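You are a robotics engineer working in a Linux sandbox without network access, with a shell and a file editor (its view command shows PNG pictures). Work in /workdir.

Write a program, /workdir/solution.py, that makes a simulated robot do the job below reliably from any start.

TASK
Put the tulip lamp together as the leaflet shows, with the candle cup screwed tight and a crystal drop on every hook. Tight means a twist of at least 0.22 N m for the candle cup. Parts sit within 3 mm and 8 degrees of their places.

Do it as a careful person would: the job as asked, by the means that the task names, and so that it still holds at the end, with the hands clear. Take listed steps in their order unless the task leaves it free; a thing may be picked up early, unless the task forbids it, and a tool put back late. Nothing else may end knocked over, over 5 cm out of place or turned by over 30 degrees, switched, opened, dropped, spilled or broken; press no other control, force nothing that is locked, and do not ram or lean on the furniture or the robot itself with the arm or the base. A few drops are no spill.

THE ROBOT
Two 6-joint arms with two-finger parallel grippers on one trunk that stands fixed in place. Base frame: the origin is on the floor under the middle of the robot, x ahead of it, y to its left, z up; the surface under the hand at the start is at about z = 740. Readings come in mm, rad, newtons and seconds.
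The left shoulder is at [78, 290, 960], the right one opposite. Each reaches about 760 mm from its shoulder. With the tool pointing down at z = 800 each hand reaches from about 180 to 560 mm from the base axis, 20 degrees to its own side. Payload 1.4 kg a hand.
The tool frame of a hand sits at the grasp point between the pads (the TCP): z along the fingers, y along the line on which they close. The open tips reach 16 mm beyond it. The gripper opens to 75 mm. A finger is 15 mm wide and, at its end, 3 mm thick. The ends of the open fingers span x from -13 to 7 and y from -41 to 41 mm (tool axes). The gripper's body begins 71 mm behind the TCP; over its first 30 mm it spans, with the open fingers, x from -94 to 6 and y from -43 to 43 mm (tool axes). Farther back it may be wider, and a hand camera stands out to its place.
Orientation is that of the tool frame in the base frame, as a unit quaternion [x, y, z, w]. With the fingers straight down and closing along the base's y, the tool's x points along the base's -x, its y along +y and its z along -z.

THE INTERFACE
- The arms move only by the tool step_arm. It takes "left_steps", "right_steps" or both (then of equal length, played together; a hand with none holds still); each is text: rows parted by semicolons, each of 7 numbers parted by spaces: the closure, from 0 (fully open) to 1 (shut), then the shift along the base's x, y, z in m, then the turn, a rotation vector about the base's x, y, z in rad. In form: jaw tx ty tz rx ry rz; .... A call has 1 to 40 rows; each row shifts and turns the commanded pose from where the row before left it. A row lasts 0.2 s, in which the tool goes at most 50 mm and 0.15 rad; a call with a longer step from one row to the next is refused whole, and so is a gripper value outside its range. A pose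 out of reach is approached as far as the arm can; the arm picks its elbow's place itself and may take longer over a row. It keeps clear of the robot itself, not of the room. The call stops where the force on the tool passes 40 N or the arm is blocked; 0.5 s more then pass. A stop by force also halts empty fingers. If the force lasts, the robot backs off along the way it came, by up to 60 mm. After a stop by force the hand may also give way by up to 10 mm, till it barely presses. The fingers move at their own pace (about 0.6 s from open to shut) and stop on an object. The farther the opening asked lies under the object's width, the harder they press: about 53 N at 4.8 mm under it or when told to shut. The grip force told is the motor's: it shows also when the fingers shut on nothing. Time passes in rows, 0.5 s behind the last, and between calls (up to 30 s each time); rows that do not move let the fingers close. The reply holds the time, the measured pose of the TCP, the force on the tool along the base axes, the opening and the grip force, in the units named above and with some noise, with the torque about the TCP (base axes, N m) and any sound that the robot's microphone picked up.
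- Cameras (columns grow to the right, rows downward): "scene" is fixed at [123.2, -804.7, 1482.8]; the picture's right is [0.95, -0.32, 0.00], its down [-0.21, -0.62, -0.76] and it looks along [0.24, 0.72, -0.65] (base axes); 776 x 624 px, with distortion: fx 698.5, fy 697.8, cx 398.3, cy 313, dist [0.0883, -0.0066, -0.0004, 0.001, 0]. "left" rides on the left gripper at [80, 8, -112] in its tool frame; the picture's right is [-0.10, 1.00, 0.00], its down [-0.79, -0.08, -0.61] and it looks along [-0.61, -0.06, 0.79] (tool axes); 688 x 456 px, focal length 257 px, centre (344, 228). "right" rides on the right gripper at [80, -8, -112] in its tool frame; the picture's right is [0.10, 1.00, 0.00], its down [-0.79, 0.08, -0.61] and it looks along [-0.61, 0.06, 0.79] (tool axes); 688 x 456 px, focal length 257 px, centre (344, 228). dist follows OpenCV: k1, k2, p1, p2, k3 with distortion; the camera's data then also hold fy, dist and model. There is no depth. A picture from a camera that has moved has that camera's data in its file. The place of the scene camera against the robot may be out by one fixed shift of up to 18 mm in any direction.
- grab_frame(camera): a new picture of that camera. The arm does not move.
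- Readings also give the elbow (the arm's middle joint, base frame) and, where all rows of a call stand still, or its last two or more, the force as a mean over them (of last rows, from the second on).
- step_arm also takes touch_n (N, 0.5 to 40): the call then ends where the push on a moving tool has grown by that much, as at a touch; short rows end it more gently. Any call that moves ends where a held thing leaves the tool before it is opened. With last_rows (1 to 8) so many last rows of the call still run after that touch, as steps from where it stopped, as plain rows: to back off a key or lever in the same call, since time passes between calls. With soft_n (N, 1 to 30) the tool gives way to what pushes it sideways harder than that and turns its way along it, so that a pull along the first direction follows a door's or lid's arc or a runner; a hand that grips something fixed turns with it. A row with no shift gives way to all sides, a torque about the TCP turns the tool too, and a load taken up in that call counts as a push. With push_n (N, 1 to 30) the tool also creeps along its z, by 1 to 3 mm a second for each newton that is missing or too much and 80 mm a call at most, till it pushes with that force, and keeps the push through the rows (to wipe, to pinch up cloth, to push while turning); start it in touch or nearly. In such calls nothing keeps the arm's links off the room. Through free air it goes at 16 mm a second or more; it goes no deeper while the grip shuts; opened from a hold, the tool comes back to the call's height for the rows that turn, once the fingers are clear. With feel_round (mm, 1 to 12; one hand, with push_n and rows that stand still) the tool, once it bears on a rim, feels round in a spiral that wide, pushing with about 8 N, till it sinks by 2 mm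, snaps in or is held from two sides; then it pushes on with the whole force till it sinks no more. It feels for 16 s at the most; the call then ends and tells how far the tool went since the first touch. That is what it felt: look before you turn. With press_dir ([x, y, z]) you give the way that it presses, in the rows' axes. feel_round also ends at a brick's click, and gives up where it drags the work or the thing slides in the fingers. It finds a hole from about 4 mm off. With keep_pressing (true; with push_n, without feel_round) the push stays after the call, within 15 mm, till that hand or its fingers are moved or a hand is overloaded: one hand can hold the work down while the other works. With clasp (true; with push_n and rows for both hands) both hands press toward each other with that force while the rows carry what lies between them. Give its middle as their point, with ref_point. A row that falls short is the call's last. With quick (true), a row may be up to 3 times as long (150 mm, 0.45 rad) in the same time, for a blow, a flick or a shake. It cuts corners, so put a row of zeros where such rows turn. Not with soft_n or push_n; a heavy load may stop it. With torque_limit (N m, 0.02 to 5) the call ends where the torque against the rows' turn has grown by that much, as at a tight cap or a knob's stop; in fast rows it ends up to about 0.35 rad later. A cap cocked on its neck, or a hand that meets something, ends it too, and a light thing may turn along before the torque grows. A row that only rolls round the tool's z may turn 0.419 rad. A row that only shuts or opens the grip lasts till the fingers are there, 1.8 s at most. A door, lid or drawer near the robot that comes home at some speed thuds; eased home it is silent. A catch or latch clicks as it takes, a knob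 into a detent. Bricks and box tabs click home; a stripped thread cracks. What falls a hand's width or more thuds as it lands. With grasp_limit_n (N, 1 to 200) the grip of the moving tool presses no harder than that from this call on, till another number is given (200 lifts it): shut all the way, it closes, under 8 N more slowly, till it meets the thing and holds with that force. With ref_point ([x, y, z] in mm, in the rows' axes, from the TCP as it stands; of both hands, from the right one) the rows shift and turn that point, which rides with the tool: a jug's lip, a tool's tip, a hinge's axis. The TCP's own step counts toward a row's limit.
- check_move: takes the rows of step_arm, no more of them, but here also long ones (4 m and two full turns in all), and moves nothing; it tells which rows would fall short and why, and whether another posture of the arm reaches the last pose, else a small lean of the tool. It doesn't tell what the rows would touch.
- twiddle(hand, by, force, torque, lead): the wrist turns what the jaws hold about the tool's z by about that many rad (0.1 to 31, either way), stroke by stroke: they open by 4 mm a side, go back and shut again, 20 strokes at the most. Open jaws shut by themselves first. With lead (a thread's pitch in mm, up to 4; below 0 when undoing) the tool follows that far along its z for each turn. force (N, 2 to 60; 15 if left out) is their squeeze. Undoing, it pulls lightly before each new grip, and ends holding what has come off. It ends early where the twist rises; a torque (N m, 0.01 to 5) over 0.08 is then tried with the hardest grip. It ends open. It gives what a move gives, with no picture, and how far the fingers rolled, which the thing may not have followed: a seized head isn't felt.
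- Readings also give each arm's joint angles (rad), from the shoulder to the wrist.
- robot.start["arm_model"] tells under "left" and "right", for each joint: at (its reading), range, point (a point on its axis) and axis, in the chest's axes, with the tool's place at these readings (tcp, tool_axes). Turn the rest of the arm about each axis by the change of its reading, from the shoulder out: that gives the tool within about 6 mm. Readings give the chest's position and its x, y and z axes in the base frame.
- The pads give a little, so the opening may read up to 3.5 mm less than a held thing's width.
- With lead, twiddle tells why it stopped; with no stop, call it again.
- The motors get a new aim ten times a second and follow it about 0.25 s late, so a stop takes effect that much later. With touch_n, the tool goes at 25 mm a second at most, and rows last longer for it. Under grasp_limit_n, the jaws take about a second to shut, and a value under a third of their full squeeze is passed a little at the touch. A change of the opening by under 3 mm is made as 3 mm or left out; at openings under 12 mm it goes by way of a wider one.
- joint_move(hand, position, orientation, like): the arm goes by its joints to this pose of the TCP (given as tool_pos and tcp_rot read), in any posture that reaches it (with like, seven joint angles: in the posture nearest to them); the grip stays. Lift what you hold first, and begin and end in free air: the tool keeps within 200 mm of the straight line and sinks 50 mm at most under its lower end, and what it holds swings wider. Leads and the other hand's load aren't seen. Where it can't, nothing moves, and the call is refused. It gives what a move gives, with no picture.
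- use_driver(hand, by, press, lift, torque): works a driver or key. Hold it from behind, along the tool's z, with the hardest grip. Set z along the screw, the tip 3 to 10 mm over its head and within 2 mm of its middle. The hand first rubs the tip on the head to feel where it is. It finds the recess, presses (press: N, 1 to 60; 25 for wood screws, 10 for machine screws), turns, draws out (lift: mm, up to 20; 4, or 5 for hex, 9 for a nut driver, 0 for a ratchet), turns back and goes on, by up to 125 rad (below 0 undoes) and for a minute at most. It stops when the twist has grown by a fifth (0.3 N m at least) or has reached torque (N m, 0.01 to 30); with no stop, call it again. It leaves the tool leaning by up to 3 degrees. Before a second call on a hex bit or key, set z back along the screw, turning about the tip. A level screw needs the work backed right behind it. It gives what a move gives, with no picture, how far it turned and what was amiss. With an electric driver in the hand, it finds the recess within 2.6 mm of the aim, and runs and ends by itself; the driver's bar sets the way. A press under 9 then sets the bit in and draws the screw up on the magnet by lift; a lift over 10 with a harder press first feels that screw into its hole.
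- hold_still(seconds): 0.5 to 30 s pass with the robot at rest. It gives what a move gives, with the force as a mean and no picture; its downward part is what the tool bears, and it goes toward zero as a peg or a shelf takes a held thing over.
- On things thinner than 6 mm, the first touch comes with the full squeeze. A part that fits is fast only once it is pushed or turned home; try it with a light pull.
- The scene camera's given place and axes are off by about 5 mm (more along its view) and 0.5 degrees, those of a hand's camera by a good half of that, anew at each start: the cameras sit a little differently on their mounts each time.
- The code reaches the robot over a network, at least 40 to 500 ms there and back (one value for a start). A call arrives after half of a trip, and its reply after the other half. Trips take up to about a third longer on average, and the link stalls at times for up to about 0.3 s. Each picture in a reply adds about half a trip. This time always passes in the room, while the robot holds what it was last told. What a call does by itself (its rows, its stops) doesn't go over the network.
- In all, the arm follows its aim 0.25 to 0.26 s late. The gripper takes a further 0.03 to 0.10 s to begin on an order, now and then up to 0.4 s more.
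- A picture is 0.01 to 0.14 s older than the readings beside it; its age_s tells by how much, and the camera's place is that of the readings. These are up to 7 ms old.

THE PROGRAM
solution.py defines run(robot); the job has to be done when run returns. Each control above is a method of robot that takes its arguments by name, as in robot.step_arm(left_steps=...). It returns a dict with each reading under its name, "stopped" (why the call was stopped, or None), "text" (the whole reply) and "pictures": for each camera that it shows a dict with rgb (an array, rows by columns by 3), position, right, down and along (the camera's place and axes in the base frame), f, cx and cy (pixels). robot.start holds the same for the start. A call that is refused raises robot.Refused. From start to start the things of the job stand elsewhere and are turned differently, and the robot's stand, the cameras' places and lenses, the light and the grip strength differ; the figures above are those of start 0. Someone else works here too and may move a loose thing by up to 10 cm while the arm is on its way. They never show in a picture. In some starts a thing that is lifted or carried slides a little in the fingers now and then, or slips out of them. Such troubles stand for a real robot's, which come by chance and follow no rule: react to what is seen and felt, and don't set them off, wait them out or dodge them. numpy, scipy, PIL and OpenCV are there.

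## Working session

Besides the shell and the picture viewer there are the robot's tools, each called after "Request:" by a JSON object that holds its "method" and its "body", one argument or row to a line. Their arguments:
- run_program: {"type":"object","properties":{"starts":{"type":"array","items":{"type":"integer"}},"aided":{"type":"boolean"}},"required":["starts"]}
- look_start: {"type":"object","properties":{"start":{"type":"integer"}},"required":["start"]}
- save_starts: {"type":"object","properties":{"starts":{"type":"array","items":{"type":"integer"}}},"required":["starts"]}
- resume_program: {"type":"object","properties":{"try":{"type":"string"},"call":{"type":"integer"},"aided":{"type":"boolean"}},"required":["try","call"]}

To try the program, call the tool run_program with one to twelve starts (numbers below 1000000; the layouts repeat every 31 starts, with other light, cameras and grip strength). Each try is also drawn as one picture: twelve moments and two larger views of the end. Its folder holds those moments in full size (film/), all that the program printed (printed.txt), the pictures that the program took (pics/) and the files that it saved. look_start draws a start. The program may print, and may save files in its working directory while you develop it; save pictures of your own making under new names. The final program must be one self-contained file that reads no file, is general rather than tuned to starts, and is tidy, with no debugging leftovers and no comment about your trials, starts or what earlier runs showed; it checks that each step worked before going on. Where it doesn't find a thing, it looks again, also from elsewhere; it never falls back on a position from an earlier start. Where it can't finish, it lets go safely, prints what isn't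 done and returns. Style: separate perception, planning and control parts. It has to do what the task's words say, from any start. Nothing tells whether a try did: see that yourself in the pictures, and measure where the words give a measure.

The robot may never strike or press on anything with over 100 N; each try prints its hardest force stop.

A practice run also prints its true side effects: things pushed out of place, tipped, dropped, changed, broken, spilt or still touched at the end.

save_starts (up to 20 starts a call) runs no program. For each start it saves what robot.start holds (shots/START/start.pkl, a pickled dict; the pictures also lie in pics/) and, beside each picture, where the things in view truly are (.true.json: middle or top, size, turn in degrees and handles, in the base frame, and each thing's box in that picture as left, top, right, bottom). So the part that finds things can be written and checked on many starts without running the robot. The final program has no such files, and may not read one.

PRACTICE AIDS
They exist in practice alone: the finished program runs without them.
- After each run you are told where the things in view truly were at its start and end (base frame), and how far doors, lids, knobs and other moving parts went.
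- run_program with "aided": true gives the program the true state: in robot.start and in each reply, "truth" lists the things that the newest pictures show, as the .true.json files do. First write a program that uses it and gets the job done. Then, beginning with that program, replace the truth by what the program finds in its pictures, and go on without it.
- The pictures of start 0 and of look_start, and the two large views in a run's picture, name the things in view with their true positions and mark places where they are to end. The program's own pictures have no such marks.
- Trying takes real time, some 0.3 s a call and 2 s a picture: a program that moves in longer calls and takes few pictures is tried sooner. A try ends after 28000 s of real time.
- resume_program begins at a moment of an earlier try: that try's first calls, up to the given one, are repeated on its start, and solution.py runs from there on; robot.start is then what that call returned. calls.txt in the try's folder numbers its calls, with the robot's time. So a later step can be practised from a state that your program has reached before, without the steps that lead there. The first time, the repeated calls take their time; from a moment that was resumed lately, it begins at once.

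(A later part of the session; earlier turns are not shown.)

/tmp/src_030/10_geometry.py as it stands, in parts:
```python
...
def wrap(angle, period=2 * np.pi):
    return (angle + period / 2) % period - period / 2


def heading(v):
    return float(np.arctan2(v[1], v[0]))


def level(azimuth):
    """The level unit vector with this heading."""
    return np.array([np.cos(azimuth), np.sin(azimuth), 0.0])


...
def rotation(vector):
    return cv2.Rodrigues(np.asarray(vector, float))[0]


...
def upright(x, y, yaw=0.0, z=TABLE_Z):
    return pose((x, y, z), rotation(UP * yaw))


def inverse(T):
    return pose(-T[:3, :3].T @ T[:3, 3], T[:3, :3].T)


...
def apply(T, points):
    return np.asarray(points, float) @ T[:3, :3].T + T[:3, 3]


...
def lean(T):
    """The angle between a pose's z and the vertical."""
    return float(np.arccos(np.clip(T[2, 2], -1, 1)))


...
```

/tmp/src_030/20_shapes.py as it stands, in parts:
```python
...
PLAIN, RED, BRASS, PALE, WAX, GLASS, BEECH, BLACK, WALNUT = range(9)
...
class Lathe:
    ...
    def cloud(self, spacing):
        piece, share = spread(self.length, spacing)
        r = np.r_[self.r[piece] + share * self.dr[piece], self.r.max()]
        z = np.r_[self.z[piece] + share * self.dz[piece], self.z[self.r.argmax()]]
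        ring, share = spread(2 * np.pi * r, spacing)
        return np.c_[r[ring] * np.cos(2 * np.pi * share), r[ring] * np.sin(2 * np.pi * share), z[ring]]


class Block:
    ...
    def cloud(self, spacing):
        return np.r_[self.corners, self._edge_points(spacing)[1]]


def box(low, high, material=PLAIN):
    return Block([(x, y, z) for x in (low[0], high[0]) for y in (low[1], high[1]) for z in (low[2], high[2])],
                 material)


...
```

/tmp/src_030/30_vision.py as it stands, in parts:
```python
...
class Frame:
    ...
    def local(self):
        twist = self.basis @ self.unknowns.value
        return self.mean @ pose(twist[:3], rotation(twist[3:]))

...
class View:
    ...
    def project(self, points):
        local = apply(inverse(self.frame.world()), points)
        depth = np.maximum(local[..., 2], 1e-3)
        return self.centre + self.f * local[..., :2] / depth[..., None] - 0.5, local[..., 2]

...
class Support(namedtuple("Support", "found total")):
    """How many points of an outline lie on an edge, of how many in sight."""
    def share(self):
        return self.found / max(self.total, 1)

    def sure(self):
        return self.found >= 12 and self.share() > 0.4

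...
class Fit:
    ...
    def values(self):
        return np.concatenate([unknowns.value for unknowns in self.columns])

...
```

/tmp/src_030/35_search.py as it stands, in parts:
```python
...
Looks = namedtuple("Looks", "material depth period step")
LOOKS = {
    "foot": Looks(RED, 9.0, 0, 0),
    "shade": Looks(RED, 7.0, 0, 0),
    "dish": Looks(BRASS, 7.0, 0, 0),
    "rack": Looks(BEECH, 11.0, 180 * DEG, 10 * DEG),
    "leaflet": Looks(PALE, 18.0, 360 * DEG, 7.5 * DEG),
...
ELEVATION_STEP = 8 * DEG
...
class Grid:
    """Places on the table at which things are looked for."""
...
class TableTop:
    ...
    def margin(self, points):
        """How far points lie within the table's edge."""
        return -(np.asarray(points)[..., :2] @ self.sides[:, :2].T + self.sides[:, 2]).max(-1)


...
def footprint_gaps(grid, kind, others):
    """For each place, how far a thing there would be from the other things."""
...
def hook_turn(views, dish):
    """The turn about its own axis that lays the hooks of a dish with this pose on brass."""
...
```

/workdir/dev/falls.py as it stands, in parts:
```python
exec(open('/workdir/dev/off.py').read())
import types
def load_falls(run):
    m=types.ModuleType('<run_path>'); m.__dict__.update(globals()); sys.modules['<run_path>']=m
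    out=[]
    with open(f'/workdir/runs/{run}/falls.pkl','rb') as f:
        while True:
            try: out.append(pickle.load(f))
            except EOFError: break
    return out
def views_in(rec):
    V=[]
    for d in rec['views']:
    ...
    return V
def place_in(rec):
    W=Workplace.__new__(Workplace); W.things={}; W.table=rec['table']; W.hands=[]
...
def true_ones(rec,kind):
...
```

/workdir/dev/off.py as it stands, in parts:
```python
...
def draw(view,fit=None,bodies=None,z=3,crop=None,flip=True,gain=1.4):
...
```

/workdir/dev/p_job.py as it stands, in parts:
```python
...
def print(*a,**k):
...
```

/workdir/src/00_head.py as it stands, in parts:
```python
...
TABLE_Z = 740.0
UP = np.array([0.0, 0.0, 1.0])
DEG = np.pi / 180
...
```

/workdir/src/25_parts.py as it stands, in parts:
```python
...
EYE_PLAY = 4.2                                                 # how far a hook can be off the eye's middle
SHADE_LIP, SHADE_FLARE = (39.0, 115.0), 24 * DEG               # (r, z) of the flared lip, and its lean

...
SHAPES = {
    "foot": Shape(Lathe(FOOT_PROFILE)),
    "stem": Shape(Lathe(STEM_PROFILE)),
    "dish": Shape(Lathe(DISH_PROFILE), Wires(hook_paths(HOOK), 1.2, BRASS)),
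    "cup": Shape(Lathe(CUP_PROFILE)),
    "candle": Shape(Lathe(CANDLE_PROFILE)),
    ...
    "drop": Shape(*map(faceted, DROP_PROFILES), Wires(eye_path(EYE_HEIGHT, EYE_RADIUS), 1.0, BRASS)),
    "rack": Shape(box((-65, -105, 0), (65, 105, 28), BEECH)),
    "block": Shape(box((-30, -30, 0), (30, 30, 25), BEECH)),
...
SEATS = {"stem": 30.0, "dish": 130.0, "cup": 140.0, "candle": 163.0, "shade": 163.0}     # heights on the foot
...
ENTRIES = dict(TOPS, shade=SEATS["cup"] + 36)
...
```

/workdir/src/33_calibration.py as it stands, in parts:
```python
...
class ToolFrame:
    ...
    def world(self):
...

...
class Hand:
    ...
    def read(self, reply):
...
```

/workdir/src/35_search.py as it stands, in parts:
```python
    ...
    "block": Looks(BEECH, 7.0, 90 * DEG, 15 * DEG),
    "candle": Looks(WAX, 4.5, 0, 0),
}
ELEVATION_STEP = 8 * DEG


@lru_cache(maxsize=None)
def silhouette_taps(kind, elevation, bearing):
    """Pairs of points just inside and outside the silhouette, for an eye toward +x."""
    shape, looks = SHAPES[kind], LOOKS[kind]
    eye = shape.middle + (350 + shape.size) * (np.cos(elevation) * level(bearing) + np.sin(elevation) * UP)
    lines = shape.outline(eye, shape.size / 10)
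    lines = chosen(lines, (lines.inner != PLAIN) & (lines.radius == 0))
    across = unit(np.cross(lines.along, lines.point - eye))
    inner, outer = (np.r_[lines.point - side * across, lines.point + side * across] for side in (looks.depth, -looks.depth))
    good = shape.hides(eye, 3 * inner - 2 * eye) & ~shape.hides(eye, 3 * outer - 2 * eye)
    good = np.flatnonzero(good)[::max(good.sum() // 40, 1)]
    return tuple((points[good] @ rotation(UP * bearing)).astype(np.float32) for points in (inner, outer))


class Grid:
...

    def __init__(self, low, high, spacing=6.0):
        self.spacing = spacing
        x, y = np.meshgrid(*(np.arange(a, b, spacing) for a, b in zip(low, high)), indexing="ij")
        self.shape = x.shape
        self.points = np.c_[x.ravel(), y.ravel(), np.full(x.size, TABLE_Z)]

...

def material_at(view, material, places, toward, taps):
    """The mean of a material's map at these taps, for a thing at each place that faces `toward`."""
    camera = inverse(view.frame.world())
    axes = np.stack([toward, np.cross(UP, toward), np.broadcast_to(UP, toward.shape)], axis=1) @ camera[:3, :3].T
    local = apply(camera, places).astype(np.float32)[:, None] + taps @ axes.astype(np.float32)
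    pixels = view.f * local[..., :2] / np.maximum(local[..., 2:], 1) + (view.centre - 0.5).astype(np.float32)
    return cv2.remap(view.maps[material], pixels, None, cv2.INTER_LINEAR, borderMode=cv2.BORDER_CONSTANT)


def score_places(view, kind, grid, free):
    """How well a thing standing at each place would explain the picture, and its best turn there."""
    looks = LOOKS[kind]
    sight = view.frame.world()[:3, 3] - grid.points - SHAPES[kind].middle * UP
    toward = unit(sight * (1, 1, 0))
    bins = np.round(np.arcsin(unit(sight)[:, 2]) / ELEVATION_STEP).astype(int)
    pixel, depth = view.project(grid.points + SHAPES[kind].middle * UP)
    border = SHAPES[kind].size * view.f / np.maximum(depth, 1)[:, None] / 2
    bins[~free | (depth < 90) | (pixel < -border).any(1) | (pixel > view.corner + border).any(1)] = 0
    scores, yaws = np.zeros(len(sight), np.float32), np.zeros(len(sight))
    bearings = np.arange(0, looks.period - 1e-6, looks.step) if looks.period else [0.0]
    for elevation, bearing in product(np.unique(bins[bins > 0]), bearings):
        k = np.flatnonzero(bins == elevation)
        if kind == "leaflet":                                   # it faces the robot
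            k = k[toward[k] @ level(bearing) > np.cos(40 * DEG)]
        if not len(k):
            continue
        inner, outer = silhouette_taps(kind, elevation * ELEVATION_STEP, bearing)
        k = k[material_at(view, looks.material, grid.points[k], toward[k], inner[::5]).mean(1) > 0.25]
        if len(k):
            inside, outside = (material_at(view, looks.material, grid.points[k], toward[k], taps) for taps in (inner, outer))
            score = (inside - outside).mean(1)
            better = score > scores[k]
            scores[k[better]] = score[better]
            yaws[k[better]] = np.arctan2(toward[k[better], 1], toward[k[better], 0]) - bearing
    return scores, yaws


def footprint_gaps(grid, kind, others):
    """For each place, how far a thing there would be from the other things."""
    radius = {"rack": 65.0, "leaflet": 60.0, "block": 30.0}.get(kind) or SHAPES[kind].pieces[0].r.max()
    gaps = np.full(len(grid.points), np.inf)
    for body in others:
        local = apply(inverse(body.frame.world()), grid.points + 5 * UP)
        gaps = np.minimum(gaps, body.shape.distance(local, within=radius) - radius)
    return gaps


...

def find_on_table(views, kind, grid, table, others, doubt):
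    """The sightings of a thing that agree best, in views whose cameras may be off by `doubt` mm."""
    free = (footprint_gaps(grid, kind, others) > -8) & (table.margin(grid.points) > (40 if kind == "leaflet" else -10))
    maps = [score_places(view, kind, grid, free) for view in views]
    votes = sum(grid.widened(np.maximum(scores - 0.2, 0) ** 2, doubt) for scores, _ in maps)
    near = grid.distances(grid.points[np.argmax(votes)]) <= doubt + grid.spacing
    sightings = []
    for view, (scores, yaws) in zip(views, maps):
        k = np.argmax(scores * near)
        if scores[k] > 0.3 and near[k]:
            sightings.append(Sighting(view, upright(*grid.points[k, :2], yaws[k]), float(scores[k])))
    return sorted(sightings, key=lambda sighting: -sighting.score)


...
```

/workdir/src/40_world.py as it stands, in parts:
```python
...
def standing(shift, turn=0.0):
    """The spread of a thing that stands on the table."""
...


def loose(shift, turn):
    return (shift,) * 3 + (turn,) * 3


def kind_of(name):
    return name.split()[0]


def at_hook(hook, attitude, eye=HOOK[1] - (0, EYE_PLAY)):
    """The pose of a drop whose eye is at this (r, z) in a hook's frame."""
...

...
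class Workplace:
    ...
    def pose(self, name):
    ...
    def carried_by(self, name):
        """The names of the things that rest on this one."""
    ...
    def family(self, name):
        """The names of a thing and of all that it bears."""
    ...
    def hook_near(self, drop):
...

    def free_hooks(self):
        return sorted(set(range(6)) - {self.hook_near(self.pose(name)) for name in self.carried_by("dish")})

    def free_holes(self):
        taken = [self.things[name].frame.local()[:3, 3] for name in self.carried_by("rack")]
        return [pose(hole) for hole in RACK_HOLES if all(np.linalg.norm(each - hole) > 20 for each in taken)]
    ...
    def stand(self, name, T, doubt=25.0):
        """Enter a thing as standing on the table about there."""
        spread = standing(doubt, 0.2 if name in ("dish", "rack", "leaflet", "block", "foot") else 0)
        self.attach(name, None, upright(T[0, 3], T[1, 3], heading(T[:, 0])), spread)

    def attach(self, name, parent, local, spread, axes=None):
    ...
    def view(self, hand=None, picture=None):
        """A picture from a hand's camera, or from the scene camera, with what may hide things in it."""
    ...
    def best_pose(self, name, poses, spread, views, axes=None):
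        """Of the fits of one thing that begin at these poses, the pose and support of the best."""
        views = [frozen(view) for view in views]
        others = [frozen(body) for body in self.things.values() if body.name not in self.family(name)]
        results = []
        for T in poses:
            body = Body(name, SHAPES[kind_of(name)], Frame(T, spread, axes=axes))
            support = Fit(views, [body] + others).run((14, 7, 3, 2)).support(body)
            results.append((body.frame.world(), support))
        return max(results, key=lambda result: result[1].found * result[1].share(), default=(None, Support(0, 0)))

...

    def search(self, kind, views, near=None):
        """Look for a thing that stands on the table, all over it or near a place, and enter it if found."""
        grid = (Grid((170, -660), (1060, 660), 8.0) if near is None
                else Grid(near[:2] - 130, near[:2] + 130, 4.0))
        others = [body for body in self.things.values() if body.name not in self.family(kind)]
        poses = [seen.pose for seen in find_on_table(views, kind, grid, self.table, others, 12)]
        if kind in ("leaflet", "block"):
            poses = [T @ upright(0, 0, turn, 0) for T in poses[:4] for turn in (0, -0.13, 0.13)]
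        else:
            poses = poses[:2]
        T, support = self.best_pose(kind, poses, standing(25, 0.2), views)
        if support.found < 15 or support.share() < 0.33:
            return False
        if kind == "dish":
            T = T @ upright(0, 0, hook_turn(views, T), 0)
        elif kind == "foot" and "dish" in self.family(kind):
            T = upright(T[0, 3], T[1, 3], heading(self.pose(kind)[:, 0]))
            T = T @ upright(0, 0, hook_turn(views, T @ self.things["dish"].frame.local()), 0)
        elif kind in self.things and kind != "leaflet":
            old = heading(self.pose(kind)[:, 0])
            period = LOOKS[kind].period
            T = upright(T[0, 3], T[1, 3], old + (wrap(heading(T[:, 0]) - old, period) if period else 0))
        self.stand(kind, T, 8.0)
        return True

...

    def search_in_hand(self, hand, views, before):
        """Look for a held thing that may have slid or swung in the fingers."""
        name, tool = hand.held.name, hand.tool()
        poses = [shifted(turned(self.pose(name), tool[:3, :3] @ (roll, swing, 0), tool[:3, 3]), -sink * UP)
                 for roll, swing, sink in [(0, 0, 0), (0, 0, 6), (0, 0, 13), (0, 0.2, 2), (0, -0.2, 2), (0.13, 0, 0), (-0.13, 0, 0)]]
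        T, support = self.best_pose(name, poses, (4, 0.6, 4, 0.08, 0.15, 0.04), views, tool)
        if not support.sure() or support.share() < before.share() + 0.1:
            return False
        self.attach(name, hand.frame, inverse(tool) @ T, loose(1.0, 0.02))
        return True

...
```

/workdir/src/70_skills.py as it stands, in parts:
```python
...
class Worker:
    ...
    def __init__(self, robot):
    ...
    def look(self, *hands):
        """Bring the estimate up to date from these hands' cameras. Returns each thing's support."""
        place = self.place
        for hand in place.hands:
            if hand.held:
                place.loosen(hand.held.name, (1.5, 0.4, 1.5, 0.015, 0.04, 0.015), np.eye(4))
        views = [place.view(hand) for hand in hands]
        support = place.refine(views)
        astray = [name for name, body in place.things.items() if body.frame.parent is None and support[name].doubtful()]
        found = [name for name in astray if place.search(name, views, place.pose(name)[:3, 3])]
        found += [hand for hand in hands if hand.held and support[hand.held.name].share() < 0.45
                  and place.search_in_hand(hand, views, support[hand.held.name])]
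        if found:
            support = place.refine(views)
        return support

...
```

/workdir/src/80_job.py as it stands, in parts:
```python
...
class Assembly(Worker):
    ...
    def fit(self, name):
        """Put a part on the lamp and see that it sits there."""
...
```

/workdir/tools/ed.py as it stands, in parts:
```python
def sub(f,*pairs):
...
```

View /workdir/view/m.png

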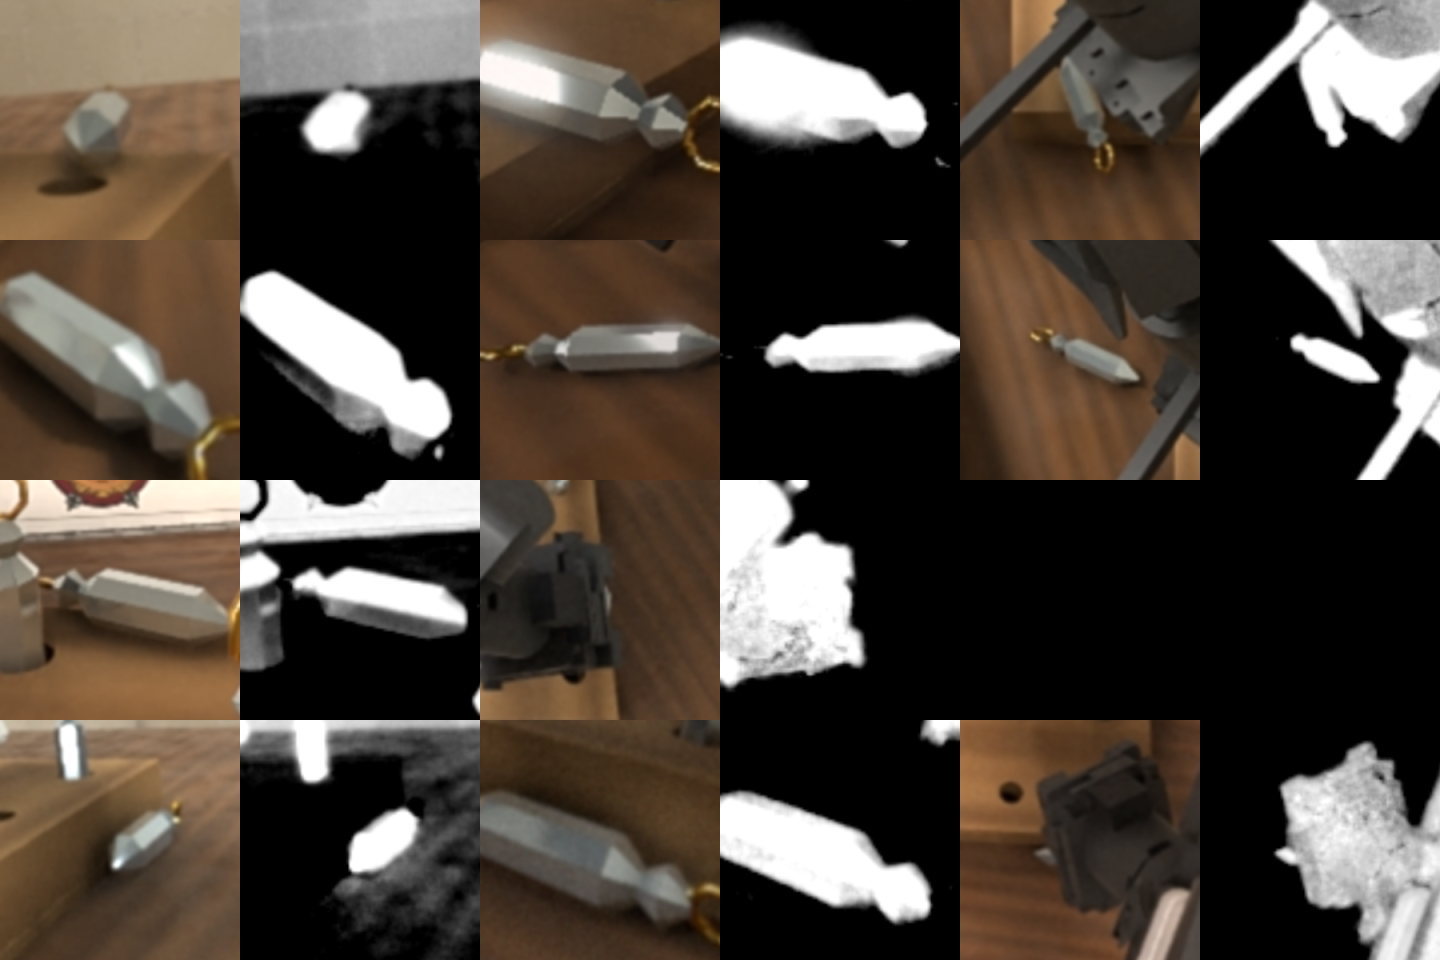

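```bash
cd /workdir && cp -r src /tmp/src_035 && sed -n '/def cloud/,/^$/p' src/20_shapes.py | head -9 && python3 - <<'E'
import sys; sys.path.insert(0,'tools')
from ed import sub
open('src/25_parts.py','a').write('''
# The tilts, in degrees, at which a part can come to rest when it has fallen over.
FALLEN = {"stem": [90], "cup": [52, 90, 180], "candle": [90], "shade": [88, 180], "drop": [90]}


def kind_of(name):
    return name.split()[0]


def rest_tilt(name, T):
    """Of the tilts at which a thing can rest, the one nearest to this pose's."""
    return min([0] + FALLEN.get(kind_of(name), []), key=lambda tilt: abs(tilt * DEG - lean(T)))


def resting(kind, tilt):
    """The pose of a thing that rests on the origin, tilted toward x. A drop lies on one of its facets."""
    shape, R = SHAPES[kind], rotation([0, tilt * DEG, 0]) @ rotation(UP * (kind == "drop") * 22.5 * DEG)
    return pose(-(R @ shape.middle) * (1, 1, 0) - (shape.cloud @ R[2]).min() * UP, R) if tilt else np.eye(4)
''')
sub('src/35_search.py',
'''    "candle": Looks(WAX, 4.5, 0, 0),
}''','''    "candle": Looks(WAX, 4.5, 0, 0),
}
DROP_LOOKS = Looks(GLASS, 4.0, 0, 0)''',
'''@lru_cache(maxsize=None)
def silhouette_taps(kind, elevation, bearing):
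    """Pairs of points just inside and outside the silhouette, for an eye toward +x."""
    shape, looks = SHAPES[kind], LOOKS[kind]
    eye = shape.middle + (350 + shape.size) * (np.cos(elevation) * level(bearing) + np.sin(elevation) * UP)
''','''def looks_of(kind, tilt):
    looks = LOOKS.get(kind, DROP_LOOKS)
    return looks._replace(period=360 * DEG, step=12 * DEG) if tilt % 180 else looks


@lru_cache(maxsize=None)
def silhouette_taps(kind, tilt, elevation, bearing):
    """Pairs of points just inside and outside the silhouette, for an eye toward +x."""
    shape, looks, T = SHAPES[kind], looks_of(kind, tilt), upright(0, 0, -bearing, 0) @ resting(kind, tilt)
    eye = shape.middle + (350 + shape.size) * np.array([np.cos(elevation), 0, np.sin(elevation)]) @ T[:3, :3]
''',
'''    return tuple((points[good] @ rotation(UP * bearing)).astype(np.float32) for points in (inner, outer))''',
'''    return tuple(apply(T, points[good]).astype(np.float32) for points in (inner, outer))''',
'''    def __init__(self, low, high, spacing=6.0):''','''    def __init__(self, low, high, spacing=6.0, z=TABLE_Z):''',
'''np.full(x.size, TABLE_Z)]''','''np.full(x.size, z)]''',
'''def material_at(view, material, places, toward, taps):
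    """The mean of a material's map at these taps, for a thing at each place that faces `toward`."""''',
'''def unexplained(view, material, others):
    """A material's map without what the hands and the other things put into it."""
    image = view.maps[material].copy()
    for body in list(others) + view.screens:
        for piece in body.shape.pieces * (body.name not in ("rack", "block")):
            pixels, depth = view.project(apply(body.frame.world(), piece.cloud(12.0)))
            if (depth > 20).sum() > 2:
                cv2.fillConvexPoly(image, cv2.convexHull(np.int32(pixels[depth > 20])), 0)
    return image


def material_at(view, image, places, toward, taps):
    """A material's map at these taps, for a thing at each place that faces `toward`."""''',
'''cv2.remap(view.maps[material], pixels, None''','''cv2.remap(image, pixels, None''',
'''def score_places(view, kind, grid, free):
    """How well a thing standing at each place would explain the picture, and its best turn there."""
    looks = LOOKS[kind]
    sight = view.frame.world()[:3, 3] - grid.points - SHAPES[kind].middle * UP
''','''def score_places(view, kind, tilt, grid, free, others):
    """How well a thing resting at each place would explain the picture, and its best turn there."""
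    looks, middles = looks_of(kind, tilt), grid.points + apply(resting(kind, tilt), SHAPES[kind].middle) * UP
    image = unexplained(view, looks.material, others) if tilt else view.maps[looks.material]
    sight = view.frame.world()[:3, 3] - middles
''',
'''view.project(grid.points + SHAPES[kind].middle * UP)''','''view.project(middles)''',
'''silhouette_taps(kind, elevation * ELEVATION_STEP, bearing)
        k = k[material_at(view, looks.material, grid''','''silhouette_taps(kind, tilt, elevation * ELEVATION_STEP, bearing)
        k = k[material_at(view, image, grid''',
'''(material_at(view, looks.material, grid.points[k], toward[k], taps)''','''(material_at(view, image, grid.points[k], toward[k], taps)''',
'''{"rack": 65.0, "leaflet": 60.0, "block": 30.0}.get(kind)''','''{"rack": 65.0, "leaflet": 60.0, "block": 30.0, "drop": 8.0}.get(kind)''',
'''def find_on_table(views, kind, grid, table, others, doubt):''','''def find_on_table(views, kind, grid, table, others, doubt, tilt=0):''',
'''    free = (footprint_gaps(grid, kind, others) > -8) & (table.margin(grid.points) > (40 if kind == "leaflet" else -10))
    maps = [score_places(view, kind, grid, free) for view in views]''',
'''    gaps, height = footprint_gaps(grid, kind, others), grid.points[0, 2]
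    free = (gaps > -8) & ((gaps < 0) | (height == TABLE_Z)) & (table.margin(grid.points) > (40 if kind == "leaflet" else -10))
    maps = [score_places(view, kind, tilt, grid, free, others) for view in views]''',
'''upright(*grid.points[k, :2], yaws[k]), float''','''upright(*grid.points[k, :2], yaws[k], height), float''')
s=open('src/40_world.py').read()
a=s.index('    def search(self, kind'); b=s.index('    def search_in_hand')
s=s[:a]+'''    def find(self, name, views, near, tilt, z=TABLE_Z):
        """The likeliest pose of a thing that rests at this tilt, anywhere or near a place, with its support."""
        kind = kind_of(name)
        grid = (Grid((170, -660), (1060, 660), 6.0 if tilt else 8.0, z) if near is None
                else Grid(near[:2] - 130, near[:2] + 130, 4.0, z))
        others = [body for body in self.things.values() if body.name not in self.family(name)]
        poses = [seen.pose for seen in find_on_table(views, kind, grid, self.table, others, 12, tilt)]
        if tilt and poses:
            spins = [upright(0, 0, spin * DEG, 0) for spin in ((0, 45, 90, 135) if kind == "drop" else (0,))]
            tries = [T @ upright(0, 0, turn, 0) @ resting(kind, tilt) @ spin for T in poses[:2] for turn in (0, np.pi) for spin in spins]
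            return self.best_pose(name, tries, lying(25), views, poses[0])
        if kind in ("leaflet", "block"):
            return self.best_pose(name, [T @ upright(0, 0, turn, 0) for T in poses[:4] for turn in (0, -0.13, 0.13)],
                                  standing(25, 0.2), views)
        return self.best_pose(name, poses[:2], standing(25, 0.2), views)

    def search(self, name, views, near=None, tilts=(0,)):
        """Look for a thing that rests on the table at one of these tilts, and enter it if found."""
        levels = [TABLE_Z] + [TABLE_Z + RACK_HEIGHT] * (kind_of(name) == "drop")
        T, support = best_supported(self.find(name, views, near, tilt, z) for tilt in tilts for z in levels)
        if support.found < 15 or support.share() < (0.4 if rest_tilt(name, T) else 0.33):
            return False
        if name == "dish":
            T = T @ upright(0, 0, hook_turn(views, T), 0)
        elif name == "foot" and "dish" in self.family(name):
            T = upright(T[0, 3], T[1, 3], heading(self.pose(name)[:, 0]))
            T = T @ upright(0, 0, hook_turn(views, T @ self.things["dish"].frame.local()), 0)
        elif name in self.things and name in ("foot", "rack", "block"):
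            old, period = heading(self.pose(name)[:, 0]), LOOKS[name].period
            T = upright(T[0, 3], T[1, 3], old + (wrap(heading(T[:, 0]) - old, period) if period else 0))
        self.stand(name, T, 8.0)
        return True

    def seats(self, name):
        """The poses, on each thing that can bear it, in which a part may be."""
        if kind_of(name) != "drop":
            turn = heading((inverse(self.pose("foot")) @ self.pose(name))[:, 0])
            return {"foot": [upright(0, 0, turn, z) for z in np.arange(SEATS[name], ENTRIES[name], 7)]} if name in SEATS else {}
        holes = [hole @ rotated for hole in self.free_holes(name) for rotated in
                 [upright(0, 0, spin * DEG, 0) for spin in (0, 45, 90, 135)]
                 + [pose(R=rotation(0.22 * level(k * np.pi / 2))) for k in range(4)]]
        return {"rack": holes, "dish": [at_hook(upright(0, 0, k * 60 * DEG, 0), np.eye(3)) for k in self.free_hooks(name)]}

    def relocate(self, name, views, near=None):
        """Look for a thing wherever it may have got to, and enter it if found."""
        for parent, poses in self.seats(name).items():
            T, support = self.best_pose(name, [self.pose(parent) @ each for each in poses], (2, 2, 3, 0.1, 0.1, 0.3), views)
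            if support.sure():
                self.attach(name, self.things[parent].frame, inverse(self.pose(parent)) @ T, loose(1.5, 0.03))
                return True
        return self.search(name, views, near, [0] * (name in LOOKS) + FALLEN.get(kind_of(name), []))

'''+s[b:]
open('src/40_world.py','w').write(s)
sub('src/40_world.py','''def kind_of(name):
    return name.split()[0]
''','''def best_supported(fits):
    """The best of some (pose, support) pairs."""
    return max(fits, key=lambda fit: fit[1].found * fit[1].share(), default=(None, Support(0, 0)))
''',
'''def loose(shift, turn):''','''def lying(shift):
    """The spread of a thing that lies on the table, in axes that stand under it."""
    return (shift, shift, 1.5, 0.06, 0.06, 0.2)


def loose(shift, turn):''',
'''        return max(results, key=lambda result: result[1].found * result[1].share(), default=(None, Support(0, 0)))''','''        return best_supported(results)''',
'''    def free_hooks(self):
        return sorted(set(range(6)) - {self.hook_near(self.pose(name)) for name in self.carried_by("dish")})

    def free_holes(self):
        taken = [self.things[name].frame.local()[:3, 3] for name in self.carried_by("rack")]''',
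'''    def free_hooks(self, but_for=None):
        return sorted(set(range(6)) - {self.hook_near(self.pose(name)) for name in self.carried_by("dish") if name != but_for})

    def free_holes(self, but_for=None):
        taken = [self.things[name].frame.local()[:3, 3] for name in self.carried_by("rack") if name != but_for]''',
'''        """Enter a thing as standing on the table about there."""
        spread = standing(doubt, 0.2 if name in ("dish", "rack", "leaflet", "block", "foot") else 0)
        self.attach(name, None, upright(T[0, 3], T[1, 3], heading(T[:, 0])), spread)''',
'''        """Enter a thing as standing or lying on the table about there."""
        if rest_tilt(name, T):
            self.attach(name, None, T, lying(doubt), pose(apply(T, SHAPES[kind_of(name)].middle)))
        else:
            spread = standing(doubt, 0.2 if name in ("dish", "rack", "leaflet", "block", "foot") else 0)
            self.attach(name, None, upright(T[0, 3], T[1, 3], heading(T[:, 0])), spread)''')
sub('src/25_parts.py','''box((-65, -105, 0), (65, 105, 28), BEECH)''','''box((-65, -105, 0), (65, 105, RACK_HEIGHT), BEECH)''','''SHADE_LIP, SHADE_FLARE''','''RACK_HEIGHT = 28.0
SHADE_LIP, SHADE_FLARE''')
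sub('src/70_skills.py','''        found = [name for name in astray if place.search(name, views, place.pose(name)[:3, 3])]''','''        found = [name for name in astray
                 if place.search(name, views, place.pose(name)[:3, 3], [rest_tilt(name, place.pose(name))])]''')
E
cat > dev/t_fall.py <<'E'
exec(open('/workdir/dev/falls.py').read())
for run in sys.argv[1:]:
    ghosts={}
    for r in load_falls(run):
        if r['tag']!='near': continue
        V=views_in(r); W=place_in(r); n=r['name']
        for g,(T) in ghosts.items(): W.attach(g,None,T,loose(0,0))
        W.attach(n,None,r['last'],loose(0,0))
        t0=time.time(); ok=W.relocate(n,V,r['last'][:3,3]); T=W.pose(n); c=apply(T,SHAPES[kind_of(n)].middle)
        sup=W.best_pose(n,[T],loose(.5,.01),V)[1]
        ts=true_ones(r,kind_of(n)); t=min(ts,key=lambda x:np.linalg.norm(x['centre']-c)) if ts else None
        print(run[4:],n,len(V),ok,[k for k in W.things if n in W.carried_by(k)],'%.0fs'%(time.time()-t0),'%d/%d'%(sup.found,sup.total),'tilt %.0f'%(lean(T)/DEG),t and ('true tilt',t['tilt'],'err',(c-t['centre']).round()),'xyaw %.0f'%(heading(T[:,0])/DEG),t and t['yaw'],flush=True)
        if ok: ghosts[n]=T
E
(python3 dev/t_fall.py 035_start0 035_start7 > /tmp/o1 2>&1 & python3 dev/t_fall.py 035_start27 035_start29 > /tmp/o2 2>&1; wait; cat /tmp/o1 /tmp/o2)
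```

```text
    def cloud(self, spacing):
        piece, share = spread(self.length, spacing)
        r = np.r_[self.r[piece] + share * self.dr[piece], self.r.max()]
        z = np.r_[self.z[piece] + share * self.dz[piece], self.z[self.r.argmax()]]
        ring, share = spread(2 * np.pi * r, spacing)
        return np.c_[r[ring] * np.cos(2 * np.pi * share), r[ring] * np.sin(2 * np.pi * share), z[ring]]

    def cloud(self, spacing):
        return np.r_[self.corners, self._edge_points(spacing)[1]]
start0 drop 6 3 True [] 3s 377/486 tilt 90 ('true tilt', 90, 'err', array([5., 6., 0.])) xyaw -2 176.0
start0 drop 5 3 True [] 2s 419/523 tilt 90 ('true tilt', 90, 'err', array([4., 3., 1.])) xyaw -139 -139.0
start0 drop 4 3 True ['rack'] 1s 278/400 tilt 6 ('true tilt', 6, 'err', array([ 4.,  3., -0.])) xyaw 160 -20.0
start0 candle 2 True [] 1s 46/70 tilt 0 ('true tilt', 0, 'err', array([1., 6., 0.])) xyaw -90 147.0
start0 stem 3 True [] 1s 150/254 tilt 0 ('true tilt', 0, 'err', array([ 1.,  4., -0.])) xyaw 102 39.0
start0 cup 3 True [] 1s 119/154 tilt 0 ('true tilt', 0, 'err', array([1., 2., 0.])) xyaw -83 -102.0
start0 dish 3 True [] 0s 303/477 tilt 0 ('true tilt', 0, 'err', array([ 4.,  5., -0.])) xyaw -95 25.0
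start7 drop 1 3 True ['rack'] 0s 219/272 tilt 15 ('true tilt', 16, 'err', array([-3., -0., -1.])) xyaw -37 -39.0
start7 drop 2 3 True ['rack'] 1s 238/281 tilt 6 ('true tilt', 6, 'err', array([-4., -0., -1.])) xyaw 133 -46.0
start7 drop 3 3 True ['rack'] 1s 214/268 tilt 5 ('true tilt', 6, 'err', array([-4., -0., -1.])) xyaw 134 -46.0
start7 candle 3 True [] 1s 139/157 tilt 0 ('true tilt', 0, 'err', array([-5.,  0.,  0.])) xyaw -152 99.0
start7 stem 3 True [] 1s 49/102 tilt 92 ('true tilt', 96, 'err', array([ 2.,  7., -2.])) xyaw -132 44.0
start7 cup 3 True [] 2s 84/191 tilt 83 ('true tilt', 52, 'err', array([-6., -5.,  1.])) xyaw 98 58.0
start7 dish 3 True [] 0s 344/572 tilt 0 ('true tilt', 0, 'err', array([-5., -1., -0.])) xyaw 131 -49.0
start27 drop 6 3 True ['rack'] 0s 246/304 tilt 8 ('true tilt', 8, 'err', array([-1.,  0., -1.])) xyaw -167 13.0
start27 drop 5 3 True ['rack'] 1s 183/254 tilt 15 ('true tilt', 16, 'err', array([-0., -0., -1.])) xyaw 169 -10.0
start27 drop 3 2 True ['rack'] 1s 70/125 tilt 12 ('true tilt', 11, 'err', array([ 0., -1., -3.])) xyaw -172 12.0
start27 candle 2 True [] 0s 53/73 tilt 0 ('true tilt', 0, 'err', array([-1.,  6.,  0.])) xyaw -86 -68.0
start27 stem 3 True [] 1s 120/212 tilt 94 ('true tilt', 84, 'err', array([-2.,  3., -2.])) xyaw -165 99.0
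start27 cup 3 True [] 2s 343/432 tilt 0 ('true tilt', 0, 'err', array([-0., -0.,  0.])) xyaw 101 97.0
start27 dish 3 True [] 0s 332/548 tilt 0 ('true tilt', 0, 'err', array([-0.,  2., -0.])) xyaw 98 39.0
start29 drop 3 3 True ['rack'] 0s 209/293 tilt 17 ('true tilt', 17, 'err', array([-12.,  -4.,  -1.])) xyaw -18 -18.0
start29 drop 2 3 True ['rack'] 1s 164/291 tilt 17 ('true tilt', 17, 'err', array([-12.,  -4.,  -0.])) xyaw 27 -18.0
start29 candle 3 True [] 1s 143/175 tilt 89 ('true tilt', 90, 'err', array([-10.,  -2.,   2.])) xyaw 121 78.0
start29 stem 3 True [] 1s 106/188 tilt 82 ('true tilt', 96, 'err', array([-8., -3., -1.])) xyaw -178 -94.0
start29 cup 3 True [] 1s 246/393 tilt 0 ('true tilt', 0, 'err', array([-7., -3.,  0.])) xyaw -90 -129.0
start29 dish 3 True [] 0s 286/622 tilt 0 ('true tilt', 0, 'err', array([-7., -5., -0.])) xyaw -174 128.0
```

```bash
cd /workdir && sed -i 's/for g,(T) in ghosts.items(): W.attach(g,None,T,loose(0,0))/for g,(T,p) in ghosts.items(): W.attach(g,p and W.things["rack"].frame,inverse(W.pose("rack"))@T if p else T,loose(0,0))/; s/ghosts\[n\]=T/ghosts[n]=T,n in W.carried_by("rack") or None/' dev/t_fall.py && cat > /tmp/a.py <<'E'
exec(open('/workdir/dev/falls.py').read())
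ims=[]
for run,n in (('035_start7','cup'),('035_start7','stem'),('035_start27','stem'),('035_start29','stem')):
    r=[r for r in load_falls(run) if r['name']==n][0]; V=views_in(r); W=place_in(r); W.attach(n,None,r['last'],loose(0,0))
    if n=='cup':
        for tilt in (0,52,90,180):
            T,s=W.find(n,V,r['last'][:3,3],tilt); print(tilt,s,T is not None and (lean(T)/DEG,T[:3,3]))
    W.relocate(n,V,r['last'][:3,3]); c=apply(W.pose(n),SHAPES[n].middle)
    for v in V:
        p=v.project(c)[0]
        ims.append(draw(v,bodies=[W.things[n]],crop=(p[0],p[1],60),z=3,flip=v is not V[-1],gain=1.4))
cv2.imwrite('/workdir/view/m.png',np.vstack([np.hstack(ims[i:i+4]) for i in range(0,len(ims),4)]))
E
python3 /tmp/a.py
```

```text
0 Support(found=np.float32(83.73027), total=381) (0.0, array([425.5 , 245.34, 740.  ]))
52 Support(found=np.float32(112.79039), total=372) (49.96852605417369, array([444.77, 261.32, 746.81]))
90 Support(found=np.float32(82.04905), total=191) (83.47696354827875, array([434.21, 220.21, 760.94]))
180 Support(found=np.float32(50.11441), total=176) (172.211443725089, array([433.23, 245.97, 784.95]))
```

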